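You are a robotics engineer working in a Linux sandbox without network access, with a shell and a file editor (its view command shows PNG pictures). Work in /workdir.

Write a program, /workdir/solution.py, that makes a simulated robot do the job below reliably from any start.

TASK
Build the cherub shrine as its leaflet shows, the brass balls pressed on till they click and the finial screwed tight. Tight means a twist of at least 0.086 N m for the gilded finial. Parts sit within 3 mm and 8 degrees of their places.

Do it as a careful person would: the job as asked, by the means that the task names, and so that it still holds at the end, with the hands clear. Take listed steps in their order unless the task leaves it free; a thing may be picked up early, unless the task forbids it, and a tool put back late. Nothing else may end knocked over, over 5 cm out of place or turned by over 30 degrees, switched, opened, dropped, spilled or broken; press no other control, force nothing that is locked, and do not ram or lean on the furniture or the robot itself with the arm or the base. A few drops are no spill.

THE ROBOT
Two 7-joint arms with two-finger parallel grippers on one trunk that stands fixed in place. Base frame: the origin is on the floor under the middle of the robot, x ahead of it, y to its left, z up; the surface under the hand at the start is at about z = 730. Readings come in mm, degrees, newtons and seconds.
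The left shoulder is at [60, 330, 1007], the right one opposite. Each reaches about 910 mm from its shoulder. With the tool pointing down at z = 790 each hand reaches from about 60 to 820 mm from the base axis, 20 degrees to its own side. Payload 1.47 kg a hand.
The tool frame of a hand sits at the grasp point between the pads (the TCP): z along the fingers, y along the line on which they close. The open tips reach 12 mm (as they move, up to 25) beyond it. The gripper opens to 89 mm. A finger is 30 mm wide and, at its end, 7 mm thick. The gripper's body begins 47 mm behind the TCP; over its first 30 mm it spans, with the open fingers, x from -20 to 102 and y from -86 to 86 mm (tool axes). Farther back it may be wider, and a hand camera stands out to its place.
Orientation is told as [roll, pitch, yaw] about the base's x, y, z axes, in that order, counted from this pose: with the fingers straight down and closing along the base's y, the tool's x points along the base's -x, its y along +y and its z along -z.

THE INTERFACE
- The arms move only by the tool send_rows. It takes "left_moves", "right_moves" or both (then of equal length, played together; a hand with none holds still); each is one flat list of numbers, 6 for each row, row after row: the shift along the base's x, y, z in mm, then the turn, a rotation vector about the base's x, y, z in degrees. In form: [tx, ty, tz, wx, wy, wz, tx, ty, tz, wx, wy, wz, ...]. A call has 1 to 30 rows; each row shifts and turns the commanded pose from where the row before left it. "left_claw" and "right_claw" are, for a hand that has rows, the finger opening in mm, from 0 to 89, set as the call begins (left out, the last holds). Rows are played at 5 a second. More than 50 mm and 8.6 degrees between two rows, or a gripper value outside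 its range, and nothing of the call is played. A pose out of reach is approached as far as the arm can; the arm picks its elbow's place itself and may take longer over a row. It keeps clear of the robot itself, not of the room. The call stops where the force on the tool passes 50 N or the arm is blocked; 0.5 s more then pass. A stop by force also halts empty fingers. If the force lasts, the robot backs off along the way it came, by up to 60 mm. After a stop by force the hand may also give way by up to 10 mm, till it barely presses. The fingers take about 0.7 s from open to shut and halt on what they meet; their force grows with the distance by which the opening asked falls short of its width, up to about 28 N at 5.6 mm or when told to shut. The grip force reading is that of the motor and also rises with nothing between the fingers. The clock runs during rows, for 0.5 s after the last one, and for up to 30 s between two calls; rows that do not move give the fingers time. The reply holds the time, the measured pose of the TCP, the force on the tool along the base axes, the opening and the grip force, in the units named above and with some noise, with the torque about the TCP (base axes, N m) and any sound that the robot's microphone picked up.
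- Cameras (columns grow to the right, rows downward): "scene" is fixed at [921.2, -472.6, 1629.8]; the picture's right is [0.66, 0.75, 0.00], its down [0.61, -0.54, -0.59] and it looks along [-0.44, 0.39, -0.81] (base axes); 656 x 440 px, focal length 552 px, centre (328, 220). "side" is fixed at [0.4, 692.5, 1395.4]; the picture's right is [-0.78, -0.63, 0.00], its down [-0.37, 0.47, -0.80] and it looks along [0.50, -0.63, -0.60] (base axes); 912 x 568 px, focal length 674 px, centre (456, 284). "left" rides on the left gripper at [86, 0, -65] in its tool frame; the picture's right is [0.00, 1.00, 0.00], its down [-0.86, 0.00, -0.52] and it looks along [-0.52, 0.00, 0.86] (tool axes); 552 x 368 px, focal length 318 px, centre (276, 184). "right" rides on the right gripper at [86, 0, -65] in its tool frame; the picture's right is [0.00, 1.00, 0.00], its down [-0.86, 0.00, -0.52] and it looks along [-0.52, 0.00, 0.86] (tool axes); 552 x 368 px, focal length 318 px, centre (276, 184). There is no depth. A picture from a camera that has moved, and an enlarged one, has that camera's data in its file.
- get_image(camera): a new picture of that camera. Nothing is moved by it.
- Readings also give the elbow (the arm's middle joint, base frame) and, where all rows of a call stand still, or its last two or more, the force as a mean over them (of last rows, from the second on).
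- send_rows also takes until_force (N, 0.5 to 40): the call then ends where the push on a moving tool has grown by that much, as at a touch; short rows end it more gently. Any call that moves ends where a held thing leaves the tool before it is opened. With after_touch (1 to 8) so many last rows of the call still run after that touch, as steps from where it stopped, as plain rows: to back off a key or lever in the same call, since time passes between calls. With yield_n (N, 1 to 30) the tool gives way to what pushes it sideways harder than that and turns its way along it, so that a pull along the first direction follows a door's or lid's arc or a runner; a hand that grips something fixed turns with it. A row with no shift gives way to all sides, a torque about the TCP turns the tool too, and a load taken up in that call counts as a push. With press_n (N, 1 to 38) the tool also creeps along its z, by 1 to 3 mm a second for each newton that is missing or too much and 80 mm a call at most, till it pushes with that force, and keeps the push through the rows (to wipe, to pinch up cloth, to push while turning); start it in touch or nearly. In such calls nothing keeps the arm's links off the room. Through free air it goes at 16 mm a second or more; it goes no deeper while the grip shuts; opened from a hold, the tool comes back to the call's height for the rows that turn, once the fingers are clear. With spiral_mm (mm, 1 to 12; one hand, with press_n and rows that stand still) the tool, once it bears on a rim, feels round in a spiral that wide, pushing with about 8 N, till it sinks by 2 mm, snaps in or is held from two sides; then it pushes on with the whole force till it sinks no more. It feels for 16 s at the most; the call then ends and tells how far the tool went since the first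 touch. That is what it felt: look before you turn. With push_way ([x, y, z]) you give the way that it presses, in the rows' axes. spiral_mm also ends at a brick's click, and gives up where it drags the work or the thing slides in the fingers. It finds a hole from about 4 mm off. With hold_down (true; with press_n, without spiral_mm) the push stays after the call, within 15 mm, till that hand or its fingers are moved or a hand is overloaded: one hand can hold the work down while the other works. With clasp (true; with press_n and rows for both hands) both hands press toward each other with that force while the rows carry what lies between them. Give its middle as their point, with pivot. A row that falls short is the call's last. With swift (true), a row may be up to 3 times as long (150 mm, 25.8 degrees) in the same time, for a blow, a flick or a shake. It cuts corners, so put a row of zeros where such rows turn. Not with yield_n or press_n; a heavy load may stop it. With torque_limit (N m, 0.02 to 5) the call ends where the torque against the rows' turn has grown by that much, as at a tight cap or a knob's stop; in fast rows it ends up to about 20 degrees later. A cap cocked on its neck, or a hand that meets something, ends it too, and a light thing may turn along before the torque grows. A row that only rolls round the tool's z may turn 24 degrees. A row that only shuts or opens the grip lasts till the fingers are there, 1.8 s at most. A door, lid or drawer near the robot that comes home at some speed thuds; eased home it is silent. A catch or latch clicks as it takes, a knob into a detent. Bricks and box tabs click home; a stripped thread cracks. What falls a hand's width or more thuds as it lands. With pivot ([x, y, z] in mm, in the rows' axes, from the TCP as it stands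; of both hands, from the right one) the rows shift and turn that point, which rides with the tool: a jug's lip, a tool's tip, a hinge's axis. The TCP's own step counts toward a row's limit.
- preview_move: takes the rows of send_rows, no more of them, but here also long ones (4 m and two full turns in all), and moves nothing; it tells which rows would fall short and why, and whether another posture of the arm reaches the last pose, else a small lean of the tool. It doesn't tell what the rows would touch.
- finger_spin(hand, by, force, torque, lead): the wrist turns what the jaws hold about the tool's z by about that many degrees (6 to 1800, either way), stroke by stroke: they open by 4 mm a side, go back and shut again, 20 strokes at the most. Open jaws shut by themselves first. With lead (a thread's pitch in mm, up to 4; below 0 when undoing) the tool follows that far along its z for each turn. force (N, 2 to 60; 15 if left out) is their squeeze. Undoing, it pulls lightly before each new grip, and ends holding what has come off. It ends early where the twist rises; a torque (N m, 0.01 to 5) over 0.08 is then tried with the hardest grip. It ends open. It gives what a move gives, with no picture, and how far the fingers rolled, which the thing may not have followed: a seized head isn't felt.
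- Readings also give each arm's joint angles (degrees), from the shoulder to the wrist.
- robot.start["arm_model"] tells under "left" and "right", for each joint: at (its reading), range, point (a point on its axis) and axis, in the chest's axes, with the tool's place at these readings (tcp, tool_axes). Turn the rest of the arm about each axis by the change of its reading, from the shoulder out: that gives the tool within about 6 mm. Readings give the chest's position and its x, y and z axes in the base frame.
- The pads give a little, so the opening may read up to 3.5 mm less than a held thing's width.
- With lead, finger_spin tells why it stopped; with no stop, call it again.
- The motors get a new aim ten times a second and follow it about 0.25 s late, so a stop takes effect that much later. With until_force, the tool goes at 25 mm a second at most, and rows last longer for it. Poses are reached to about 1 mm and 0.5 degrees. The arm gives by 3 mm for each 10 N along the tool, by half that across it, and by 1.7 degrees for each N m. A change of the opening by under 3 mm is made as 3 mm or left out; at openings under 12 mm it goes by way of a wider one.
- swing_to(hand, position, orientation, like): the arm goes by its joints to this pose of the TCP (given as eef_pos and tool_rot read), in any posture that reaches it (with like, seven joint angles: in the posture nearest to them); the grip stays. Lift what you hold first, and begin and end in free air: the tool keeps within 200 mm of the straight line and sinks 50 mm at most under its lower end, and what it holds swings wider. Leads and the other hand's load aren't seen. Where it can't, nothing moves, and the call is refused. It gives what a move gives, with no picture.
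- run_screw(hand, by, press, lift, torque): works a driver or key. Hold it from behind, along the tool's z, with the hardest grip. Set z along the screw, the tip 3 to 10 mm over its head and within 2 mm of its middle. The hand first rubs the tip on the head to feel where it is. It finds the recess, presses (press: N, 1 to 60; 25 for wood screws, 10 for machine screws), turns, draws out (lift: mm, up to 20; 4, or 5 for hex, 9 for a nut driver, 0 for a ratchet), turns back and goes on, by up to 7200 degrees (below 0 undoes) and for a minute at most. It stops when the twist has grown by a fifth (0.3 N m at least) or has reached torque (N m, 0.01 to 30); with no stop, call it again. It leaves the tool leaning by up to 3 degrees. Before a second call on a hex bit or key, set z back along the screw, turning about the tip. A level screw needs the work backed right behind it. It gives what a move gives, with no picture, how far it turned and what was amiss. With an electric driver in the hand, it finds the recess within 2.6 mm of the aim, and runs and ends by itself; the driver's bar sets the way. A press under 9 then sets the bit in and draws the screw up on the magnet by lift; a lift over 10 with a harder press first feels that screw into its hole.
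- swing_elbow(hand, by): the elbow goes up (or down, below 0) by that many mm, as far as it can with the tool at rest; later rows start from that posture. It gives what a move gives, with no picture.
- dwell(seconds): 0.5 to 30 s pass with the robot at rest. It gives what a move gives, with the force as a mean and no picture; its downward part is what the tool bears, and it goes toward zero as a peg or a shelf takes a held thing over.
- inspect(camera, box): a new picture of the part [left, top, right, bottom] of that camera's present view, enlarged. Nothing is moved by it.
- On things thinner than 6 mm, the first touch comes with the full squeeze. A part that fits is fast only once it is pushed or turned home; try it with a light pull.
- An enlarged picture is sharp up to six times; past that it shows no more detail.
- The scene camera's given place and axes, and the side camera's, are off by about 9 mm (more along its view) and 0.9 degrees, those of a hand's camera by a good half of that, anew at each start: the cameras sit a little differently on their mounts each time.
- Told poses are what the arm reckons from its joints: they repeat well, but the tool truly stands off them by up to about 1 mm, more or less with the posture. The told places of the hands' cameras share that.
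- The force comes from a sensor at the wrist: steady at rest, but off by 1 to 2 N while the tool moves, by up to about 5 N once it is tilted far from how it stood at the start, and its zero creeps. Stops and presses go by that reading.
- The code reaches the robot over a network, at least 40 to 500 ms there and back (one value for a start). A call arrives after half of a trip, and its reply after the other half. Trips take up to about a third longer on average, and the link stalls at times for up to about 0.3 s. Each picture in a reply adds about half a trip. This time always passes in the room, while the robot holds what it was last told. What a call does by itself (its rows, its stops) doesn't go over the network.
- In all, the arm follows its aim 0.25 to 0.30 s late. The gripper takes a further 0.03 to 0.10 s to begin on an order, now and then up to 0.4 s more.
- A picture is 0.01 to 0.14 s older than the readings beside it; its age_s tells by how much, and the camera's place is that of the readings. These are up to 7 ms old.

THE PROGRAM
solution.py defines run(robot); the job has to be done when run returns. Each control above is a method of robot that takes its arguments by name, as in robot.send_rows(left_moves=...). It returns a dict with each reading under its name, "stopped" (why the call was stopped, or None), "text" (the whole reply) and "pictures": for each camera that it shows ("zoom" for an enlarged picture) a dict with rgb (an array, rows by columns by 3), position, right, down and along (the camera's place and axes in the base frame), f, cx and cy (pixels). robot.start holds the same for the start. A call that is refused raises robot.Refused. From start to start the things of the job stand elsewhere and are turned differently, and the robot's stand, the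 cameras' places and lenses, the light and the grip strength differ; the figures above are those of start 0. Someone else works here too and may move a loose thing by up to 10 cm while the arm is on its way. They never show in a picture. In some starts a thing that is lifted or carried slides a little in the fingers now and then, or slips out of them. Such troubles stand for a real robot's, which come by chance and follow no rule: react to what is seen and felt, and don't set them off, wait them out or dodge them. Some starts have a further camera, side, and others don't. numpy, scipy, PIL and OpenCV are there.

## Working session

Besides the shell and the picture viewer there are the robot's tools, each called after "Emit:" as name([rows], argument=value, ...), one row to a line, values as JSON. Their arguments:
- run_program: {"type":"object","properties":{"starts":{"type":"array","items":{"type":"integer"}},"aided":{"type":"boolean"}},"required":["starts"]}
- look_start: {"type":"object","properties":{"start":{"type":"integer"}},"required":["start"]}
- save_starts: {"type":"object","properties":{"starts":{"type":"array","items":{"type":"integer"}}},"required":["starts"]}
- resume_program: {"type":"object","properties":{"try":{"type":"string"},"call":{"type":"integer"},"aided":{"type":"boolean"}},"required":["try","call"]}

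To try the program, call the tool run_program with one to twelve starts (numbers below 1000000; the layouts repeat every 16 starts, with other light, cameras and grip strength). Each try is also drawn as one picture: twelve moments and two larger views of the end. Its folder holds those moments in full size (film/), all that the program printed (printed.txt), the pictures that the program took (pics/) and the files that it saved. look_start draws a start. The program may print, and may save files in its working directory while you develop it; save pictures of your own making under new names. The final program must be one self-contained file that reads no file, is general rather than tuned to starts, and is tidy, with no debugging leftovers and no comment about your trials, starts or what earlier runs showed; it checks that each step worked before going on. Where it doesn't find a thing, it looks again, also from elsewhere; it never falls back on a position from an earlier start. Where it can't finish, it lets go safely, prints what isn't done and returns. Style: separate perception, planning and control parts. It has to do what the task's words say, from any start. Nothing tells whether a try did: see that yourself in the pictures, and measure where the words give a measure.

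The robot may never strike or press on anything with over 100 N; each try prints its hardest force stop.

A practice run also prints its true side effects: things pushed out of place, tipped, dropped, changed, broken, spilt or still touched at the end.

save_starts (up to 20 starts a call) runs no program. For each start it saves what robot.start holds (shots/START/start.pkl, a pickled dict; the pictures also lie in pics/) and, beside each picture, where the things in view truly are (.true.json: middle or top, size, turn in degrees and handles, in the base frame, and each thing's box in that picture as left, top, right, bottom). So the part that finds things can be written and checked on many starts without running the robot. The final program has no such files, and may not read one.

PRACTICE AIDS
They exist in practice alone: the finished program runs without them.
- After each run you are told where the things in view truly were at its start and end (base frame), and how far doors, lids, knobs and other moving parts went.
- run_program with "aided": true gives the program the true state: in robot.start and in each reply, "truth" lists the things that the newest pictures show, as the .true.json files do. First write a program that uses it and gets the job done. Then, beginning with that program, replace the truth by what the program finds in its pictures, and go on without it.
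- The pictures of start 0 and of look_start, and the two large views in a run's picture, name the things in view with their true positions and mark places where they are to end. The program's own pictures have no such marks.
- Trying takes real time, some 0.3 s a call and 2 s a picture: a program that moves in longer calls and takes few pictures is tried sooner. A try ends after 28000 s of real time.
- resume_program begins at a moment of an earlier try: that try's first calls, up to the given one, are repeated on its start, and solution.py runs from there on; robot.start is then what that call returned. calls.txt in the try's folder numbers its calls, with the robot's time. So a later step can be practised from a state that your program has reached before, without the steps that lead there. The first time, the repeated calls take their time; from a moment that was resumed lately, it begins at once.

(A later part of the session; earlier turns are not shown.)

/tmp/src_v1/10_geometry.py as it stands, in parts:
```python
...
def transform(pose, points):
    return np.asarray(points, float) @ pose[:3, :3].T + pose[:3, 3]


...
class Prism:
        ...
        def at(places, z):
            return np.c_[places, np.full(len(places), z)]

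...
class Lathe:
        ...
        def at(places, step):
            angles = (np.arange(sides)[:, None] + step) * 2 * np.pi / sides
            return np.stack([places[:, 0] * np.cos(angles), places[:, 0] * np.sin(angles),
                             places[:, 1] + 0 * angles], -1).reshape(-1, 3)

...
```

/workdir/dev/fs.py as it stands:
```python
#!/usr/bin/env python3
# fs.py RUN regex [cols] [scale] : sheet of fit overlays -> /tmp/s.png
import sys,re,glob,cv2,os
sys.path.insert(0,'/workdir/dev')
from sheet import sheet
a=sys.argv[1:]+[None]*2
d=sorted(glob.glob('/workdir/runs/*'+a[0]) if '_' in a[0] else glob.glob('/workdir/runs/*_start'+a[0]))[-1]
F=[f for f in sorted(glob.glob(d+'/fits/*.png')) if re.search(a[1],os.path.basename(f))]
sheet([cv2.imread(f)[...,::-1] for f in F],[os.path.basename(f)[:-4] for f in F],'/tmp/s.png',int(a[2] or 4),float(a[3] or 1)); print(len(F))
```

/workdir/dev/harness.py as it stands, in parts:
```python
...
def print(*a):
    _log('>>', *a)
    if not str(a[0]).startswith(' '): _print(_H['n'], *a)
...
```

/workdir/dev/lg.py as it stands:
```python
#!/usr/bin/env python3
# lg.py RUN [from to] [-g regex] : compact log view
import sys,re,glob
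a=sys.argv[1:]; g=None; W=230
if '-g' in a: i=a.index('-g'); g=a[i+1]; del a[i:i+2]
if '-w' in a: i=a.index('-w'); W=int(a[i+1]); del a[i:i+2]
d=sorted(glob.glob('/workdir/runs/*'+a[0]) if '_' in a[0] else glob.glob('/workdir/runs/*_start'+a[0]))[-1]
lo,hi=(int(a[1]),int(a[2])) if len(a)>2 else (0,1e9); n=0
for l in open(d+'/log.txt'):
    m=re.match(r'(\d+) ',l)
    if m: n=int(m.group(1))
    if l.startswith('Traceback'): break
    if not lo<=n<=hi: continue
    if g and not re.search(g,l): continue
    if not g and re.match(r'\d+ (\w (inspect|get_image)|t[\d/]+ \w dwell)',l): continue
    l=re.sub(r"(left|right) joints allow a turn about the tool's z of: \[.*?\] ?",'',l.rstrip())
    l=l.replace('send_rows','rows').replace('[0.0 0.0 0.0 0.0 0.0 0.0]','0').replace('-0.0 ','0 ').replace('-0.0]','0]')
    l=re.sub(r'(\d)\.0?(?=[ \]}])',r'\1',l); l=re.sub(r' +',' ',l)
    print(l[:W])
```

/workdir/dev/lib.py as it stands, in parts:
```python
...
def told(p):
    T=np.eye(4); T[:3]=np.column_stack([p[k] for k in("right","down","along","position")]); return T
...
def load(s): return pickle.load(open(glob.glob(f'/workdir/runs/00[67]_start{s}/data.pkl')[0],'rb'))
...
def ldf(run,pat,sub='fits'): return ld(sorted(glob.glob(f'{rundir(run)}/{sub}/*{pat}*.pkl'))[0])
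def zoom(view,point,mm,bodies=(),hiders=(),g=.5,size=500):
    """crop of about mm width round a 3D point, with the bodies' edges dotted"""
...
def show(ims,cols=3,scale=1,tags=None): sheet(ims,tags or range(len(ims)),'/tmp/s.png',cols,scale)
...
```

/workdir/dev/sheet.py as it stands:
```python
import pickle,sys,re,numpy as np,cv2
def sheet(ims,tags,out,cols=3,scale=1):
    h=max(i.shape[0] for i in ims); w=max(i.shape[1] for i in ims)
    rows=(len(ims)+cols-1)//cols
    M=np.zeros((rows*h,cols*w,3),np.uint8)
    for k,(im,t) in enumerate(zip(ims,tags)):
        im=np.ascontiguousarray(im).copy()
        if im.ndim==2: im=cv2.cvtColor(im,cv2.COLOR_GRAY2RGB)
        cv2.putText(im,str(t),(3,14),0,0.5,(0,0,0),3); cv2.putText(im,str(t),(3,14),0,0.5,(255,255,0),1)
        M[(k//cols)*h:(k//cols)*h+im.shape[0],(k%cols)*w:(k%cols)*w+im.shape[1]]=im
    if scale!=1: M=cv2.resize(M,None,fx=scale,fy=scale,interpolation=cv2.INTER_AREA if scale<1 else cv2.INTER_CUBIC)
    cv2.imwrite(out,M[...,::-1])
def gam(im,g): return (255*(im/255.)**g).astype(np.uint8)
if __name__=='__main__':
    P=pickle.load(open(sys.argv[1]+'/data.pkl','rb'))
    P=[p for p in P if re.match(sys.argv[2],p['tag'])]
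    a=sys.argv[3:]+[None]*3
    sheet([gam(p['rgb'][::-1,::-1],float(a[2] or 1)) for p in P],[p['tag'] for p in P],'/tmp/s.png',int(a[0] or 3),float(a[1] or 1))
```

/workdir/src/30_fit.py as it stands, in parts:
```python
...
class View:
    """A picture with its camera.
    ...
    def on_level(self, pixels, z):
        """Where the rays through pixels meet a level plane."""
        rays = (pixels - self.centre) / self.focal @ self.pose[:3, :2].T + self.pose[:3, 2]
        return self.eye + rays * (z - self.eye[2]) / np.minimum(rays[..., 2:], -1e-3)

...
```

Emit:
run_program(starts=[3,5,10,4], aided=true)

```text
start 3: the program ran to its end; ended at 1211 s after 863 calls; force stops 0; side effects: shrine case is still touched; picture: runs/018_start3/film.png
truly, at the start (base frame, mm): black plinth middle [575.0, 50.0, 777.0], turned -90.0 degrees; turned leg middle [400.0, 467.0, 740.0], turned 177.0 degrees; turned leg middle [404.0, 361.0, 757.0], turned -43.0 degrees; turned leg middle [346.0, 110.0, 740.0], turned 89.0 degrees; turned leg middle [376.0, 201.0, 757.0], turned 137.0 degrees; black deck middle [495.0, 417.0, 757.0], turned -88.0 degrees; gilded timer case middle [815.0, 352.0, 755.0], turned 79.0 degrees; cherub panel middle [667.0, -250.0, 807.0], turned -90.0 degrees; resin wing middle [660.0, -122.0, 775.0], turned -90.0 degrees; candle cup middle [481.0, -220.0, 753.0], turned -33.0 degrees; little candle middle [416.0, -200.0, 766.0], turned 165.0 degrees; resin wing middle [590.0, -122.0, 775.0], turned -90.0 degrees; candle cup middle [466.0, -349.0, 742.0], turned 28.0 degrees; little candle middle [647.0, -354.0, 737.0], turned -180.0 degrees; halo cog middle [376.0, 281.0, 748.0], turned -108.0 degrees; oval medallion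 middle [590.0, -240.0, 764.0], turned -90.0 degrees
truly, at the end (base frame, mm): black plinth middle [574.0, 51.0, 777.0], turned -91.0 degrees; turned leg middle [565.0, 121.0, 777.0], turned 108.0 degrees; turned leg middle [625.0, 120.0, 777.0], turned 137.0 degrees; turned leg middle [563.0, -19.0, 777.0], turned -132.0 degrees; turned leg middle [623.0, -20.0, 777.0], turned 76.0 degrees; black deck middle [594.0, 50.0, 807.0], turned -91.0 degrees; gilded timer case middle [682.0, 445.0, 984.0], turned 116.0 degrees; cherub panel middle [667.0, -250.0, 807.0], turned -90.0 degrees; resin wing middle [660.0, -122.0, 775.0], turned -90.0 degrees; candle cup middle [481.0, -220.0, 753.0], turned -33.0 degrees; little candle middle [416.0, -200.0, 766.0], turned 165.0 degrees; resin wing middle [590.0, -122.0, 775.0], turned -90.0 degrees; candle cup middle [466.0, -349.0, 742.0], turned 28.0 degrees; little candle middle [647.0, -354.0, 737.0], turned -180.0 degrees; halo cog middle [376.0, 281.0, 748.0], turned -108.0 degrees; oval medallion middle [590.0, -240.0, 764.0], turned -90.0 degrees
140 Step 4: the fingers met something above the leg.
154 Step 4: the fingers met something above the leg.
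168 Step 4: the fingers met something above the leg.
183 Step 4: the fingers met something above the leg.
198 Step 4: the fingers met something above the leg.
213 Step 4: the fingers met something above the leg.
228 Step 4: the fingers met something above the leg.
243 Step 4: the fingers met something above the leg.
254 Step 4: swing_to was refused: it found no way there; nothing moved.
382 Step 9: the ball slipped out of the fingers.
410 Step 9: the ball isn't where it was.
467 Step 10: the fingers missed the timer case.
538 Step 10: swing_to was refused: it found no way there; nothing moved.
757 Step 10: no timer case is to be seen.
855 Step 10: swing_to was refused: it found no way there; nothing moved.
856 Step 10: swing_to was refused: it found no way there; nothing moved.
857 Step 10: swing_to was refused: it found no way there; nothing moved.
858 Step 10: swing_to was refused: it found no way there; nothing moved.
859 Step 10: swing_to was refused: it found no way there; nothing moved.
860 Step 10: swing_to was refused: it found no way there; nothing moved.
861 Step 10: swing_to was refused: it found no way there; nothing moved.
862 Step 10: swing_to was refused: it found no way there; nothing moved.
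863 Stopped: swing_to was refused: it found no way there; nothing moved.
863 Not done: seating the timer case, seating the cherub panel, seating the wing, seating the wing, seating the cog, seating the finial, seating the cup, seating the cup, seating the candle, seating the candle, seating the medallion.
calls 863 robot s 1207.5 real 2119 cpu 439

start 5: the program ran to its end; ended at 3705 s after 2104 calls; force stops 0; side effects: none; picture: runs/018_start5/film.png
truly, at the start (base frame, mm): black plinth middle [606.0, 28.0, 777.0], turned -10.0 degrees; turned leg middle [703.0, 243.0, 757.0], turned -168.0 degrees; turned leg middle [696.0, 197.0, 757.0], turned -44.0 degrees; turned leg middle [450.0, 99.0, 757.0], turned 73.0 degrees; turned leg middle [397.0, 408.0, 757.0], turned 30.0 degrees; black deck middle [513.0, 308.0, 757.0], turned -15.0 degrees; gilded timer case middle [591.0, 540.0, 755.0], turned -174.0 degrees; cherub panel middle [667.0, -250.0, 807.0], turned -90.0 degrees; resin wing middle [660.0, -122.0, 775.0], turned -90.0 degrees; candle cup middle [418.0, -37.0, 753.0], turned 135.0 degrees; little candle middle [558.0, -82.0, 766.0], turned 56.0 degrees; resin wing middle [590.0, -122.0, 775.0], turned -90.0 degrees; candle cup middle [426.0, 35.0, 753.0], turned -63.0 degrees; little candle middle [602.0, -293.0, 766.0], turned 7.0 degrees; halo cog middle [377.0, 177.0, 748.0], turned 85.0 degrees; oval medallion middle [590.0, -240.0, 764.0], turned -90.0 degrees
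truly, at the end (base frame, mm): black plinth middle [606.0, 27.0, 777.0], turned -10.0 degrees; turned leg middle [546.0, 88.0, 777.0], turned -153.0 degrees; turned leg middle [535.0, 29.0, 777.0], turned -103.0 degrees; turned leg middle [684.0, 64.0, 777.0], turned 88.0 degrees; turned leg middle [673.0, 5.0, 777.0], turned -135.0 degrees; black deck middle [609.0, 46.0, 807.0], turned -10.0 degrees; gilded timer case middle [616.0, -126.0, 824.0], turned 8.0 degrees; cherub panel middle [667.0, -250.0, 807.0], turned -90.0 degrees; resin wing middle [662.0, -122.0, 775.0], turned -90.0 degrees; candle cup middle [418.0, -37.0, 753.0], turned 135.0 degrees; little candle middle [558.0, -82.0, 766.0], turned 56.0 degrees; resin wing middle [588.0, -123.0, 774.0], turned -90.0 degrees; candle cup middle [426.0, 35.0, 753.0], turned -63.0 degrees; little candle middle [602.0, -293.0, 766.0], turned 7.0 degrees; halo cog middle [377.0, 177.0, 748.0], turned 85.0 degrees; oval medallion middle [590.0, -240.0, 764.0], turned -90.0 degrees
116 Step 1: the leg doesn't go into its seat.
156 Step 1: the leg doesn't go into its seat.
195 Step 1: the leg doesn't go into its seat.
474 Step 10: the fingers met something above the timer case.
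783 Step 10: there is no way to bring the timer case to its seat.
962 Step 10: the timer case isn't where it was.
1166 Step 10: the timer case isn't where it was.
1388 Step 10: the timer case isn't where it was.
1626 Step 10: no timer case is to be seen.
1829 Step 10: the timer case isn't where it was.
2017 Step 10: the timer case isn't where it was.
2053 Step 10: there is no way to bring the timer case to its seat.
2089 Step 10: there is no way to bring the timer case to its seat.
2102 Step 10: the timer case isn't where it was.
2104 Not done: seating the timer case, seating the cherub panel, seating the wing, seating the wing, seating the cog, seating the finial, seating the cup, seating the cup, seating the candle, seating the candle, seating the medallion.
calls 2104 robot s 3705.0 real 4688 cpu 1264

start 10: the program ran to its end; ended at 676 s after 483 calls; force stops 0; side effects: shrine case is still touched; picture: runs/018_start10/film.png
truly, at the start (base frame, mm): black plinth middle [478.0, 3.0, 777.0], turned -89.0 degrees; turned leg middle [358.0, 223.0, 757.0], turned -79.0 degrees; turned leg middle [355.0, 51.0, 757.0], turned -64.0 degrees; turned leg middle [636.0, 138.0, 757.0], turned -80.0 degrees; turned leg middle [440.0, 342.0, 757.0], turned 12.0 degrees; black deck middle [480.0, 225.0, 757.0], turned -90.0 degrees; gilded timer case middle [579.0, 489.0, 755.0], turned 179.0 degrees; cherub panel middle [617.0, -300.0, 807.0], turned -90.0 degrees; resin wing middle [610.0, -172.0, 775.0], turned -90.0 degrees; candle cup middle [502.0, -172.0, 753.0], turned -95.0 degrees; little candle middle [378.0, -97.0, 766.0], turned -50.0 degrees; resin wing middle [540.0, -172.0, 775.0], turned -90.0 degrees; candle cup middle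 [644.0, -211.0, 753.0], turned 81.0 degrees; little candle middle [570.0, -290.0, 766.0], turned -105.0 degrees; halo cog middle [590.0, 160.0, 748.0], turned -90.0 degrees; oval medallion middle [540.0, -290.0, 764.0], turned -90.0 degrees
truly, at the end (base frame, mm): black plinth middle [477.0, 4.0, 777.0], turned -89.0 degrees; turned leg middle [465.0, 74.0, 777.0], turned -78.0 degrees; turned leg middle [525.0, 75.0, 777.0], turned -154.0 degrees; turned leg middle [469.0, -66.0, 777.0], turned -50.0 degrees; turned leg middle [529.0, -65.0, 777.0], turned -18.0 degrees; black deck middle [497.0, 4.0, 807.0], turned -89.0 degrees; gilded timer case middle [506.0, 3.0, 912.0], turned -89.0 degrees; cherub panel middle [615.0, -300.0, 807.0], turned -90.0 degrees; resin wing middle [609.0, -172.0, 775.0], turned -90.0 degrees; candle cup middle [501.0, -172.0, 753.0], turned -95.0 degrees; little candle middle [377.0, -97.0, 766.0], turned -51.0 degrees; resin wing middle [539.0, -172.0, 775.0], turned -90.0 degrees; candle cup middle [643.0, -211.0, 753.0], turned 81.0 degrees; little candle middle [568.0, -290.0, 766.0], turned -106.0 degrees; halo cog middle [589.0, 160.0, 748.0], turned -90.0 degrees; oval medallion middle [538.0, -290.0, 764.0], turned -90.0 degrees
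156 Step 4: the fingers missed the leg.
349 Step 10: the timer case doesn't go into its seat.
368 Step 10: the timer case doesn't go into its seat.
390 Step 10: the timer case doesn't go into its seat.
391 Step 10: there is no room to put the timer case down.
410 Step 10: the timer case doesn't go into its seat.
426 Step 10: the timer case doesn't go into its seat.
427 Step 10: there is no room to put the timer case down.
450 Step 10: the timer case doesn't go into its seat.
465 Step 10: the timer case doesn't go into its seat.
466 Step 10: there is no room to put the timer case down.
482 Step 10: the timer case doesn't go into its seat.
483 Stopped: there is no room to put the timer case down.
483 Not done: seating the timer case, seating the cherub panel, seating the wing, seating the wing, seating the cog, seating the finial, seating the cup, seating the cup, seating the candle, seating the candle, seating the medallion.
calls 483 robot s 676.1 real 1088 cpu 45

start 4: the program ran to its end; ended at 2408 s after 1826 calls; force stops 0; side effects: none; picture: runs/018_start4/film.png
truly, at the start (base frame, mm): black plinth middle [620.0, -19.0, 777.0], turned -169.0 degrees; turned leg middle [656.0, 394.0, 741.0], turned 3.0 degrees; turned leg middle [443.0, 237.0, 740.0], turned 90.0 degrees; turned leg middle [601.0, 159.0, 757.0], turned -171.0 degrees; turned leg middle [477.0, 282.0, 757.0], turned 1.0 degrees; black deck middle [591.0, 299.0, 757.0], turned -8.0 degrees; gilded timer case middle [738.0, 199.0, 816.0], turned -1.0 degrees; cherub panel middle [767.0, -300.0, 807.0], turned -90.0 degrees; resin wing middle [760.0, -172.0, 775.0], turned -90.0 degrees; candle cup middle [798.0, -175.0, 753.0], turned -127.0 degrees; little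 candle middle [630.0, -206.0, 766.0], turned -23.0 degrees; resin wing middle [690.0, -172.0, 775.0], turned -90.0 degrees; candle cup middle [549.0, -411.0, 742.0], turned 100.0 degrees; little candle middle [510.0, -195.0, 766.0], turned 80.0 degrees; halo cog middle [790.0, 90.0, 748.0], turned 83.0 degrees; oval medallion middle [690.0, -290.0, 764.0], turned -90.0 degrees
truly, at the end (base frame, mm): black plinth middle [620.0, -19.0, 777.0], turned -168.0 degrees; turned leg middle [687.0, 4.0, 777.0], turned -93.0 degrees; turned leg middle [549.0, -23.0, 777.0], turned -169.0 degrees; turned leg middle [699.0, -55.0, 777.0], turned -170.0 degrees; turned leg middle [561.0, -83.0, 777.0], turned -75.0 degrees; black deck middle [624.0, -39.0, 807.0], turned -168.0 degrees; gilded timer case middle [625.0, -47.0, 870.0], turned -168.0 degrees; cherub panel middle [618.0, -11.0, 861.0], turned -169.0 degrees; resin wing middle [541.0, -68.0, 913.0], turned -168.0 degrees; candle cup middle [798.0, -175.0, 753.0], turned -127.0 degrees; little candle middle [630.0, -206.0, 766.0], turned -23.0 degrees; resin wing middle [710.0, -34.0, 913.0], turned 12.0 degrees; candle cup middle [549.0, -411.0, 742.0], turned 100.0 degrees; little candle middle [510.0, -195.0, 766.0], turned 80.0 degrees; halo cog middle [625.0, -47.0, 927.0], turned 128.0 degrees; oval medallion middle [690.0, -290.0, 764.0], turned -90.0 degrees
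148 Step 4: swing_to was refused: it found no way there; nothing moved.
616 Step 14: no cog is to be seen.
739 Step 14: no cog is to be seen.
852 Step 14: no cog is to be seen.
974 Step 14: no cog is to be seen.
1097 Step 14: no cog is to be seen.
1220 Step 14: no cog is to be seen.
1343 Step 14: no cog is to be seen.
1456 Step 14: no cog is to be seen.
1578 Step 14: no cog is to be seen.
1701 Step 14: no cog is to be seen.
1824 Step 14: no cog is to be seen.
1826 Not done: seating the cog, seating the finial, seating the cup, seating the cup, seating the candle, seating the candle, seating the medallion.
calls 1826 robot s 2408.2 real 2869 cpu 138
```

```bash
cd /workdir; python3 dev/lg.py 3 132 140 -w 220; python3 dev/lg.py 3 150 155 -w 220;  python3 dev/lg.py 3 250 266 -w 200
```

```text
132 t180/255 l rows {moves: 6x[-17.7 31.3 60.1 0 0 0]} -> [537.8 167.9 853.8] [0.2 31 120.1] F[-0.1 0.3 0.1] g31.7
CK 132 check_seat leg
 TRUE turned leg [565 121 777] 109 0 13
 FIT 0133_027_glance_at_leg sup 0.76 ext 187 moved [-0.1 0.2 0 0 0 0.07]
CK 133 do leg
MOVE right leg [345, 110, 741] up0 s0.52 -> [565 -20 778] cost 26.8 w 21 lean 60 30.0
134 t183/259 l swing_to -> [284.8 425.2 1129.8] [0 -0.1 179.9] F[0 0.3 -0.1] g31.7
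135 t185/261 r swing_to -> [384.4 -268.9 999.8] [24.6 -33.1 -115.7] F[0 0.3 0.4] g32.0
136 t187/262 r swing_to -> [269.6 112.2 794.4] [-0.5 -59.8 -0.8] F[-0.3 0.2 0.1] g32.0
 FIT 0138_028_pick_leg sup 0.69 ext 198 moved [ 1.29 0.08 -0.27 -0.16 -0.63 -0.36]
 FIT 0138_029_pick_leg sup 0.69 ext 203 moved [-0.62 0.03 -0.1 0.01 -0.69 -0.1 ]
139 t189/265 r rows {moves: 2x[18.7 0.1 -10.6 0 -0.7 -0.2]} -> [269.8 111.9 794.4] [0 -59.6 -1.2] F[0.2 0.3 0] g32 right hand out of reach, approached as far as the arm can: row 1 (row 1: the arm would meet the robot's b
140 t190/265 r rows {until_force: 6 moves: 20x[62.1 -1 -35.3 0 -0.7 -0.2]} -> [271.2 112 794.2] [0 -59.6 -1.2] F[0.1 0.1 0.1] g32 right hand out of reach, approached as far as the arm can: row 1 (row 1: the arm would mee
>> Step 4: the fingers met something above the leg.
CK 140 recover
150 t203/280 r swing_to -> [271.1 112.3 794.7] [-0.5 -59.6 -1.2] F[0.2 0.2 0.4] g32.0
 FIT 0152_031_pick_leg sup 0.69 ext 201 moved [ 0.11 0.23 -0.17 -0.77 -0.57 0.28]
 FIT 0152_032_pick_leg sup 0.65 ext 196 moved [ 0.08 -0.22 -0.16 -0.17 -0.08 -0.92]
153 t206/283 r rows {moves: 2x[17.1 -0.6 -10.9 0.1 -0.7 0.5]} -> [271 112.3 794.7] [-0.2 -59.6 -1.5] F[0.3 0.1 0.3] g32 right hand out of reach, approached as far as the arm can: row 1 (row 1: the arm would meet the robo
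154 t206/284 r rows {until_force: 6 moves: 19x[60.5 -1.5 -35.7 0.1 -0.7 0.5]} -> [271 112.3 794.7] [-0.2 -59.6 -1.5] F[0.3 0.2 0.3] g32 right hand out of reach, approached as far as the arm can: row 1 (row 1: the arm wou
>> Step 4: the fingers met something above the leg.
CK 154 recover
155 t209/286 r swing_to -> [325.9 75.2 983.9] [-0.2 30.9 -120] F[-0.1 0.1 0] g32.0
250 t325/406 r swing_to -> [412.1 161.6 971.8] [-7.4 1.9 -122.2] F[-0.1 0.6 0.6] g32.0
CK 252 stock
 FIT 0252_051_is_gone_finial sup 0.33 ext 496 moved [ 0.95 -1.82 0.05 0.41 -0.31 -0.48]
STOCK 0.8s {} finial [414, 99, 755] up0 s0.43; leg [346, 110, 740] up0 s0.36
CK 252 do leg
MOVE right leg [346, 110, 740] up0 s0.36 -> [565 -20 778] cost 26.9 w 21 lean 61 30.0
253 t331/412 r swing_to -> [270.2 110.8 952] [-0.2 -61.3 -0.9] F[0 0.5 0.2] g32.0
254 swing_to {'position': [270.0, 111.2, 792.3], 'orientation': [-0.0, -61.2, -1]} REFUSED it found no way there; nothing moved
>> Step 4: swing_to was refused: it found no way there; nothing moved.
CK 254 recover
CK 254 do leg
MOVE right leg [346, 110, 740] up0 s0.36 -> [565 -20 778] cost 27.6 w 21 lean 61 30.0
255 t336/417 r swing_to -> [270.9 110.7 792.6] [0.1 61 179.1] F[0.1 0.6 0.1] g32.0
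 FIT 0257_052_pick_leg sup 0.76 ext 188 moved [ 0.17 0.52 0.26 0.49 1.21 -0.4 ]
 FIT 0257_053_pick_leg sup 0.75 ext 192 moved [-0.07 0 0.15 0.34 0.09 -0.01]
258 t339/422 r rows {moves: 2x[17.9 1 -8.5 0.2 1 -0.4]} -> [288.1 112.1 783.5] [-0.2 60.6 178.4] F[0.2 0.5 0.4] g32.0
259 t342/425 r rows {until_force: 6 moves: 14x[43.8 -1.4 -24.3 -0.1 0.6 0]} -> [332.7 110.4 759] [-0.2 59.5 178.3] F[-0.1 0.5 0.1] g32.0
260 t344/426 r rows {moves: 2x0 claw: 0} -> [332.7 110.4 759.1] [-0.2 59.5 178.3] F[0.2 0.6 0.4] g20.5
261 t346/429 r rows {moves: 7x[0 0 44 0 0 0]} -> [331.9 110.8 803.5] [-0.2 59.5 178.4] F[-0.1 0.2 0.2] g20.5
CK 261 seat leg
262 t349/434 r swing_to -> [461.4 59.8 880.3] [49.2 2 -124] F[-0.5 0.3 0.4] g20.5
263 t352/438 r swing_to -> [556 -3.7 871.5] [-0.1 -29.9 -60.1] F[-0.3 0.6 0.3] g20.5
 TRUE turned leg [565 -20 858] -139 1 14
 FIT 0265_054_follow_host_plinth sup 0.75 ext 607 moved [-0.94 1.47 -0 0 0 0.03]
 FIT 0265_055_follow_host_plinth sup 0.71 ext 606 moved [-1.16 1.71 -0 0 -0 0.08]
 FIT 0266_056_fit_held_leg sup 0.68 ext 126 moved [ 0.6 0.02 0.01 -0.05 0.24 0.02]
 FIT 0266_057_fit_held_leg sup 0.66 ext 124 moved [ 0.58 0.04 0.09 -0.06 0.68 0.03]
```

```bash
cd /workdir; python3 dev/lg.py 3 139 139 -w 520; grep -ho "row [0-9]*: the arm[^;)]*\|out of reach[^(]*([^;)]*" runs/01[08]*/log.txt | sed 's/row [0-9, ]*//g' | sort | uniq -c; python3 dev/lg.py 4 146 150; python3 dev/lg.py 3 535 539;  python3 dev/lg.py 3 845 857; cat > /tmp/x.py <<'E'
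from lib import *
# platform corners from start pictures
for s in (0,3,6):
    D=pickle.load(open(f'/workdir/shots/{s}/start.pkl','rb')); p=D['pictures']['scene']; v=View(p,told(p)); print(s,D['chest position'])
    if s==0: print(v.on_level(np.array([[24,155],[88,260],[443,58],[400,22.]]),D['chest position'][2]-267))
print([pickle.load(open(f'/workdir/shots/{s}/start.pkl','rb'))['chest position'][2] for s in range(16)])
E
cd dev; python3 - < /tmp/x.py
```

```text
139 t189/265 r rows {moves: 2x[18.7 0.1 -10.6 0 -0.7 -0.2]} -> [269.8 111.9 794.4] [0 -59.6 -1.2] F[0.2 0.3 0] g32 right hand out of reach, approached as far as the arm can: row 1 (row 1: the arm would meet the robot's body; short by 11 mm and 0 degrees)
     16 out of reach, approached as far as the arm can: (: the arm would meet the robot's body
146 t250/317 r rows {moves: 2x0 claw: 0} -> [435.6 237 759] [0.3 15.3 179.9] F[-0.1 -0.3 0.2] g20.4
147 t252/320 r rows {moves: 7x[0 0 44 0 0 0]} -> [434.9 237.3 803.6] [0.3 15.2 179.9] F[-0.1 -0.3 0.1] g20.4
148 swing_to {'position': [504.5, 159.8, 817.7], 'orientation': [0.0, -54.7, 0]} REFUSED it found no way there; nothing moved
>> Step 4: swing_to was refused: it found no way there; nothing moved.
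CK 148 recover
CK 148 do leg
149 t259/333 r swing_to -> [463.3 192.5 831.4] [31.8 -7.7 -106.4] F[-0.6 -0.9 0.2] g20.4
150 t261/337 r swing_to -> [505.6 164.1 818.2] [0 -54.5 -30] F[-0.4 -0.8 0.1] g20.4
535 t787/1226 l swing_to -> [821.5 451.6 954.5] [53 31.4 -121.2] F[0.3 -0.4 -1] g87.0
 TRUE gilded timer case [855 463 950] 114 62 24
538 swing_to {'position': [789.4, 315.2, 947.2], 'orientation': [55.4, 41.9, -85.2]} REFUSED it found no way there; nothing moved
>> Step 10: swing_to was refused: it found no way there; nothing moved.
CK 538 recover
CK 538 do timer case
539 t792/1233 l swing_to -> [429.9 211.2 1042.2] [0.1 31.1 89.9] F[0.1 0.2 -0.8] g87.0
845 t1198/2102 r swing_to -> [284.6 -425.7 1129.6] [0.1 0.1 179.8] F[0.3 0.5 -0.4] g29.4
846 t1200/2105 l swing_to -> [763.7 446.6 1033.4] [0.3 31 -179.9] F[0.2 0.1 -0.4] g87.0
 TRUE gilded timer case [ 796 447 1017] 90 68 38
849 t1202/2108 l swing_to -> [768.3 552.6 1010.5] [26.7 13.4 -139.7] F[0.2 0.2 -0.4] g87.0
 TRUE gilded timer case [798 560 988] 123 84 39
852 t1206/2111 l swing_to -> [649.8 428 982.9] [25.7 54.9 -131.8] F[1 -1 -0.2] g87.0
 TRUE gilded timer case [682 445 984] 116 43 40
CK 854 stock
STOCK 1.4s {'cup': -1, 'candle': -1, 'wing': -1, 'timer case': -1}
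855 swing_to {'position': [285.0, 425.0, 1130], 'orientation': [0.0, 0.0, 180]} REFUSED it found no way there; nothing moved
>> Step 10: swing_to was refused: it found no way there; nothing moved.
CK 855 recover
CK 855 do timer case
856 swing_to {'position': [389.9, 171.0, 1042.4], 'orientation': [0.0, 31.1, 180]} REFUSED it found no way there; nothing moved
>> Step 10: swing_to was refused: it found no way there; nothing moved.
CK 856 recover
CK 856 do timer case
857 swing_to {'position': [410.0, 205.7, 1042.4], 'orientation': [0.0, 31.1, 120]} REFUSED it found no way there; nothing moved
>> Step 10: swing_to was refused: it found no way there; nothing moved.
CK 857 recover
CK 857 do timer case
0 [0.0, -0.2, 1006.7]
[[-131.42 -425.21  739.7 ]
 [ 207.3  -446.96  739.7 ]
 [ 250.55  508.94  739.7 ]
 [  72.2   536.86  739.7 ]]
3 [-0.0, -0.1, 1007.1]
6 [-0.1, 0.1, 1007.1]
[1006.7, 1007.0, 1007.1, 1007.1, 1007.0, 1007.0, 1007.1, 1007.0, 1007.0, 1007.0, 1007.1, 1007.0, 1007.0, 1007.0, 1006.9, 1007.1]
```

View /workdir/shots/0/pics/000_scene.png

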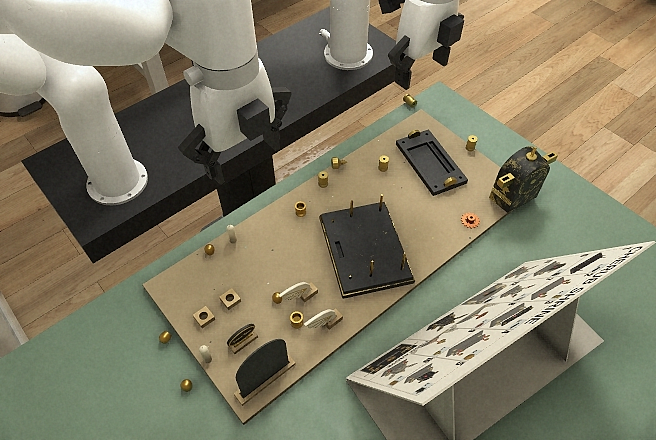

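```bash
cd /workdir; python3 dev/lg.py 10 325 356 -w 170; python3 dev/fs.py 10 '03[3-6].*(case|deck)' 5
```

```text
325 t508/767 l swing_to -> [557.2 279.9 1054] [44.7 2.1 134] F[-0.9 -2.7 -0.7] g5.7
326 t511/771 l swing_to -> [513.5 3 987.6] [-0.1 30.2 0.8] F[-0.1 -0.5 -1.3] g5.7
 TRUE gilded timer case [505 3 907] -89 1 2
 FIT 0328_084_follow_host_plinth sup 0.66 ext 684 moved [ 0.79 0.58 -0 -0 -0 0.01]
 FIT 0328_085_follow_host_plinth sup 0.64 ext 720 moved [ 1.38 1.81 -0 0 -0 0.74]
 FIT 0329_086_fit_held_case sup 0.55 ext 736 moved [-0.31 -0.1 0.26 -0.1 0.6 0.07]
 FIT 0329_087_fit_held_case sup 0.55 ext 729 moved [-0.31 -0.09 0.26 0.03 0.58 0.21]
 FIT 0330_088_follow_host_deck sup 0.59 ext 1330 moved [ 0.05 0.31 0 -0 -0 0.09]
 FIT 0330_089_follow_host_deck sup 0.57 ext 1326 moved [ 0.03 0.33 0 -0 0 0.11]
331 t515/777 l rows {moves: 3x[-0.2 0.9 -21 0 -0.7 0.3]} -> [513.5 4.7 967.1] [0 29.3 1.5] F[-0.2 -0.6 -0.7] g5.7
 TRUE gilded timer case [506 4 886] -89 1 3
 FIT 0333_090_fit_held_case sup 0.59 ext 358 moved [0.31 0.05 0.13 0.05 0.31 0.18]
 FIT 0333_091_follow_host_deck sup 0.58 ext 1767 moved [ 0.11 0.24 0 -0 0 -0.01]
CK 333 insert timer case
334 t517/781 l rows {moves: 1x[0.3 -0.2 -5.7 0.1 -0.3 -0.1]} -> [513.3 3.8 961] [0.3 29 1.1] F[-0.8 -0.4 -1] g5.7
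335 t518/783 l rows {moves: 1x[0.3 0.3 0.1 -0.1 0 0.3]} -> [514.2 3.6 961.9] [0 29.4 1.5] F[-0.3 -0.5 -1.2] g5.7
336 t519/784 l rows {moves: 1x[-0.3 0.4 -0.4 0 -0.2 -0.1]} -> [513.4 4.2 961.3] [0 28.7 1.5] F[-0.1 -0.4 -1.2] g5.7
337 t520/785 l rows {moves: 1x[0.2 0 0 0 0.2 -0.1]} -> [514.4 4.5 961.4] [0 29.3 1.5] F[-0.1 -0.3 -0.9] g5.7
338 t522/791 l rows {until_force: 3 moves: 13x[0 0 -12.7 0 0 0]} -> [514.1 4.3 959.6] [0 29.3 1.5] F[-0.3 -0.4 0.5] g5.7 T[0.04 -0.04 -0.05] stopped in row 6 (left hand):
>> peck timer case 0 [-0.36 -0.04 -9.37 0.08 -0.21 -0.11]
339 t523/795 l rows {moves: 2x[0 0 3 0 0 0]} -> [513.7 4.3 962.5] [0.1 29.4 1.5] F[-0.2 -0.3 -1] g5.7
340 t524/796 l rows {moves: 1x[0 -0.2 -1.3 0 -0.3 -0.1]} -> [513.6 4.2 961.9] [-0.1 28.6 1.4] F[-0.1 -0.4 -1.1] g5.7
341 t525/797 l rows {moves: 1x[0.1 -0.1 -0.4 0.1 0.3 0]} -> [513.5 4.4 960.1] [0.5 29 1.7] F[0 -0.1 -1.6] g5.7
342 t526/799 l rows {moves: 1x[0.1 -0.2 0.7 -0.2 0 0]} -> [514.1 4.3 961.3] [0 29.4 1] F[-0.4 -0.7 -0.9] g5.7
343 t527/800 l rows {moves: 1x[-0.2 -0.1 0 0 -0.2 0.2]} -> [513.9 4.3 961.7] [-0.4 29 1.3] F[-0.3 -0.5 -1.1] g5.7
344 t528/801 l rows {moves: 1x[-0.1 -0.1 -0.3 0.3 0.1 -0.1]} -> [513.8 4.1 961.1] [0.4 29 1.7] F[-0.3 -0.2 -0.9] g5.7
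345 t529/802 l rows {moves: 1x[-0.1 0 0.1 -0.2 0 -0.1]} -> [513.8 4.2 961.4] [0.4 29 1.7] F[-0.4 -0.1 -1.1] g5.7
346 t530/804 l rows {moves: 1x[-0.1 -0.1 -0.1 -0.2 0 -0.1]} -> [513.8 4.4 961.3] [-0.4 29.1 1.3] F[-0.4 -0.4 -1.3] g5.7
347 t531/805 l rows {moves: 1x[-0.1 -0.2 0 0.3 0 -0.1]} -> [513.8 3.9 960.9] [0 29.3 1] F[-0.1 -0.9 -1.1] g5.7
348 t533/810 l rows {until_force: 3 moves: 13x[0 0 -12.2 0 0 0]} -> [513.7 4.1 959.4] [0 29.3 1] F[-0.3 -0.4 0.6] g5.7 T[0.05 -0.05 -0.03] stopped in row 5 (left hand): T
>> peck timer case 1 [ 0.04 0.16 -9.17 0.08 -0.21 0.39]
349 t534/814 l rows {moves: 2x[0 0 3 0 0 0]} -> [514.2 3.3 962.8] [0.1 29.4 1] F[-0.1 -0.3 -1.2] g5.7
>> Step 10: the timer case doesn't go into its seat.
CK 349 recover
350 t536/816 l rows {moves: 5x[0 0 30 0 0 0]} -> [513.9 3.8 992.3] [0.1 29.4 1] F[-0.6 -0.5 -1.5] g5.7
CK 350 do timer case
CK 350 seat timer case
351 t537/817 l swing_to -> [515.1 4.1 988.8] [0.1 30 1.1] F[0.1 -0.3 -0.7] g5.7
 FIT 0353_092_follow_host_plinth sup 0.70 ext 698 moved [-0.04 0.45 -0 0 -0 0.16]
 FIT 0353_093_follow_host_plinth sup 0.66 ext 706 moved [ 0.32 0.82 -0 0 -0 0.69]
 FIT 0354_094_fit_held_case sup 0.51 ext 747 moved [-0.17 0.09 -0.11 -0.18 -0.09 -0.33]
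 FIT 0354_095_fit_held_case sup 0.51 ext 750 moved [-0.18 0.09 -0.11 -0.17 -0.09 -0.34]
 FIT 0355_096_follow_host_deck sup 0.54 ext 1399 moved [-0.32 -0.61 0 -0 0 -0.1 ]
 FIT 0355_097_follow_host_deck sup 0.53 ext 1399 moved [-0.31 -0.64 0 -0 0 -0.15]
356 t541/824 l rows {moves: 3x[-1.7 0.3 -21.3 -0.4 -0.9 0.3]} -> [513 4.5 966.9] [-0.3 29.2 1.4] F[-0.2 -0.8 -1] g5.7
10
```

View /tmp/s.png

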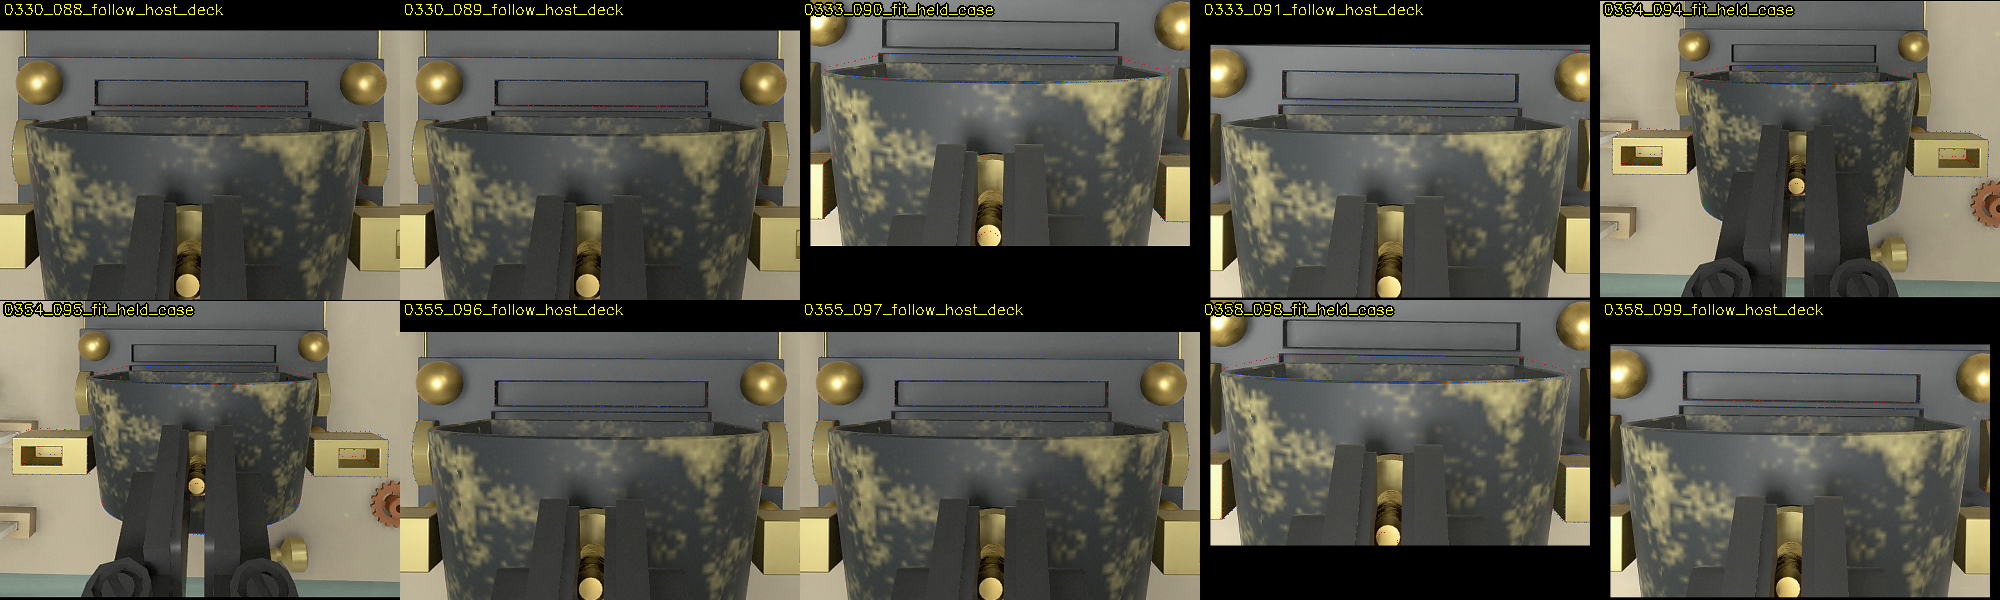

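```bash
cd /workdir; cat > /tmp/x.py <<'E'
from lib import *
body,views,slack,reach,hid,kw,r=ldf(10,'0333_090')
v=views[0]; b=body.at(r.pose)
im=[zoom(v,transform(b.pose,(x,-25,0)),70,bs,size=500,g=.6) for bs in ([],[b]) for x in (-55,0,55)]
show(im)
E
cd dev; python3 - < /tmp/x.py; grep -n "def arch" -A8 ../src/10_geometry.py; python3 lg.py 10 349 483 -g 'peck'; python3 lg.py 4 -g 'peck' -w 60 | tr '\n' ';'
```

```text
72:def arch(width, foot, top):
73-    angles = np.linspace(0, np.pi, 25)
74-    bow = np.c_[np.cos(angles), np.sin(angles) - 1] * width / 2 + (0, top)
75-    return np.r_[[(-width / 2, foot), (width / 2, foot)], bow]
76-
77-
78-class Section:
79-    """A plane figure: an outline and holes, all given anticlockwise."""
80-
>> peck timer case 0 [ 0.24 -0.17 -9.22 -0.06 -0.04 -0.14]
>> peck timer case 1 [ 0.14 -0.47 -9.52 0.2 0.07 -0.08]
>> peck timer case 0 [-0.31 -0.09 -9.69 0.25 -0.04 -0.23]
>> peck timer case 1 [-0.41 0.71 -9.69 0.25 -0.14 -0.13]
>> peck timer case 0 [-0.37 0.79 -9.31 0.1 0.01 0.11]
>> peck timer case 1 [-0.47 0.39 -9.31 -0.25 -0.19 0.1 ]
>> peck timer case 0 [-0.15 0.32 -9.87 -0.05 0.03 0.16]
>> peck timer case 1 [ 0.25 0.32 -9.77 -0.05 0.03 0.16]
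>> peck timer case 0 [ 0.73 0.21 -9.79 -0.1 0.27 0.12]
>> peck timer case 1 [ 0.33 -0.09 -9.99 0.25 -0.13 0.12]
>> peck timer case 0 [ -0.25 -0.46 -10.02 0.32 0.15 -0.08]
>> peck timer case 1 [-0.75 0.74 -9.82 -0.03 -0.15 -0.19]
>> peck timer case 0 [ 0.69 0.22 -9.96 0.05 0.36 0.04]
>> peck timer case 1 [ -0.81 0.92 -10.06 -0.12 -0.24 0.03]
>> peck leg 0 [-0.08 0.39 -0.2 0.3 0.13 -0.19];>> peck leg 0 [ 0.16 -0.53 -48.11 0.14 0.05 0.1 ];>> peck leg 1 [ 0.06 -0.23 -0.31 0.14 0.05 0.1 ];>> peck leg 0 [-0.34 0.18 0.02 -0.21 0.19 0.1 ];>> peck leg 0 [ 0.38 0.18 -0.23 -0.17 0.15 0.3 ];>> peck deck 0 [ 0.02 0.84 -1.07 -0.18 -0.18 0.05];>> peck ball 0 [-0.36 0.04 -2.68 -0.33 0.15 0 ];>> peck ball 0 [-0.35 0.31 -3.09 0.03 -0.07 -0 ];>> peck ball 0 [-0 0.48 -7.49 0.04 0.05 0.21];>> peck ball 1 [ 0.6 -0.22 -7.49 0.04 0.05 -0.29];>> peck ball 2 [ 1.3 0.48 -5.69 0.11 -0.02 -0.28];>> peck ball 3 [ 0.7 0.18 -7.09 0.11 -0.02 0.22];>> peck ball 4 [ 0.7 -0.12 -7.39 -0.31 -0.17 -0.3 ];>> peck ball 5 [-0 0.18 -7.49 0.11 -0.02 0.22];>> peck ball 6 [ 0.5 -0.52 -7.49 0.25 -0.16 -0.07];>> peck ball 7 [ 0.9 0.58 -2.99 0.18 -0.09 -0.07];>> peck ball 0 [-0.2 -0.26 -6.44 -0.18 -0.01 0.3 ];>> peck ball 1 [-1.1 -0.56 -2.94 -0.18 -0.01 -0.2 ];>> peck timer case 0 [-0.51 0.01 -9.39 0.16 0.04 0.05];>> peck timer case 1 [ 0.29 0.21 -0.99 0.06 0.02 0.05];>> peck cherub panel 0 [ 0.25 0.12 -7.06 -0.17 -0.06 0.1 ];>> peck cherub panel 1 [ 0.75 0.12 -0.16 0.16 -0.19 -0.2 ];>> peck wing 0 [-0.27 -0.53 -1.04 0.05 -0.17 0.04];>> peck wing 0 [ 0.19 0.15 -15.15 -0.04 0.05 -0.06];>> peck wing 1 [-1.21 0.15 -1.25 -0.04 0.05 -0.06];>> peck cog 0 [-0.31 0.44 -2.13 -0.07 0.3 -0.17];
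```

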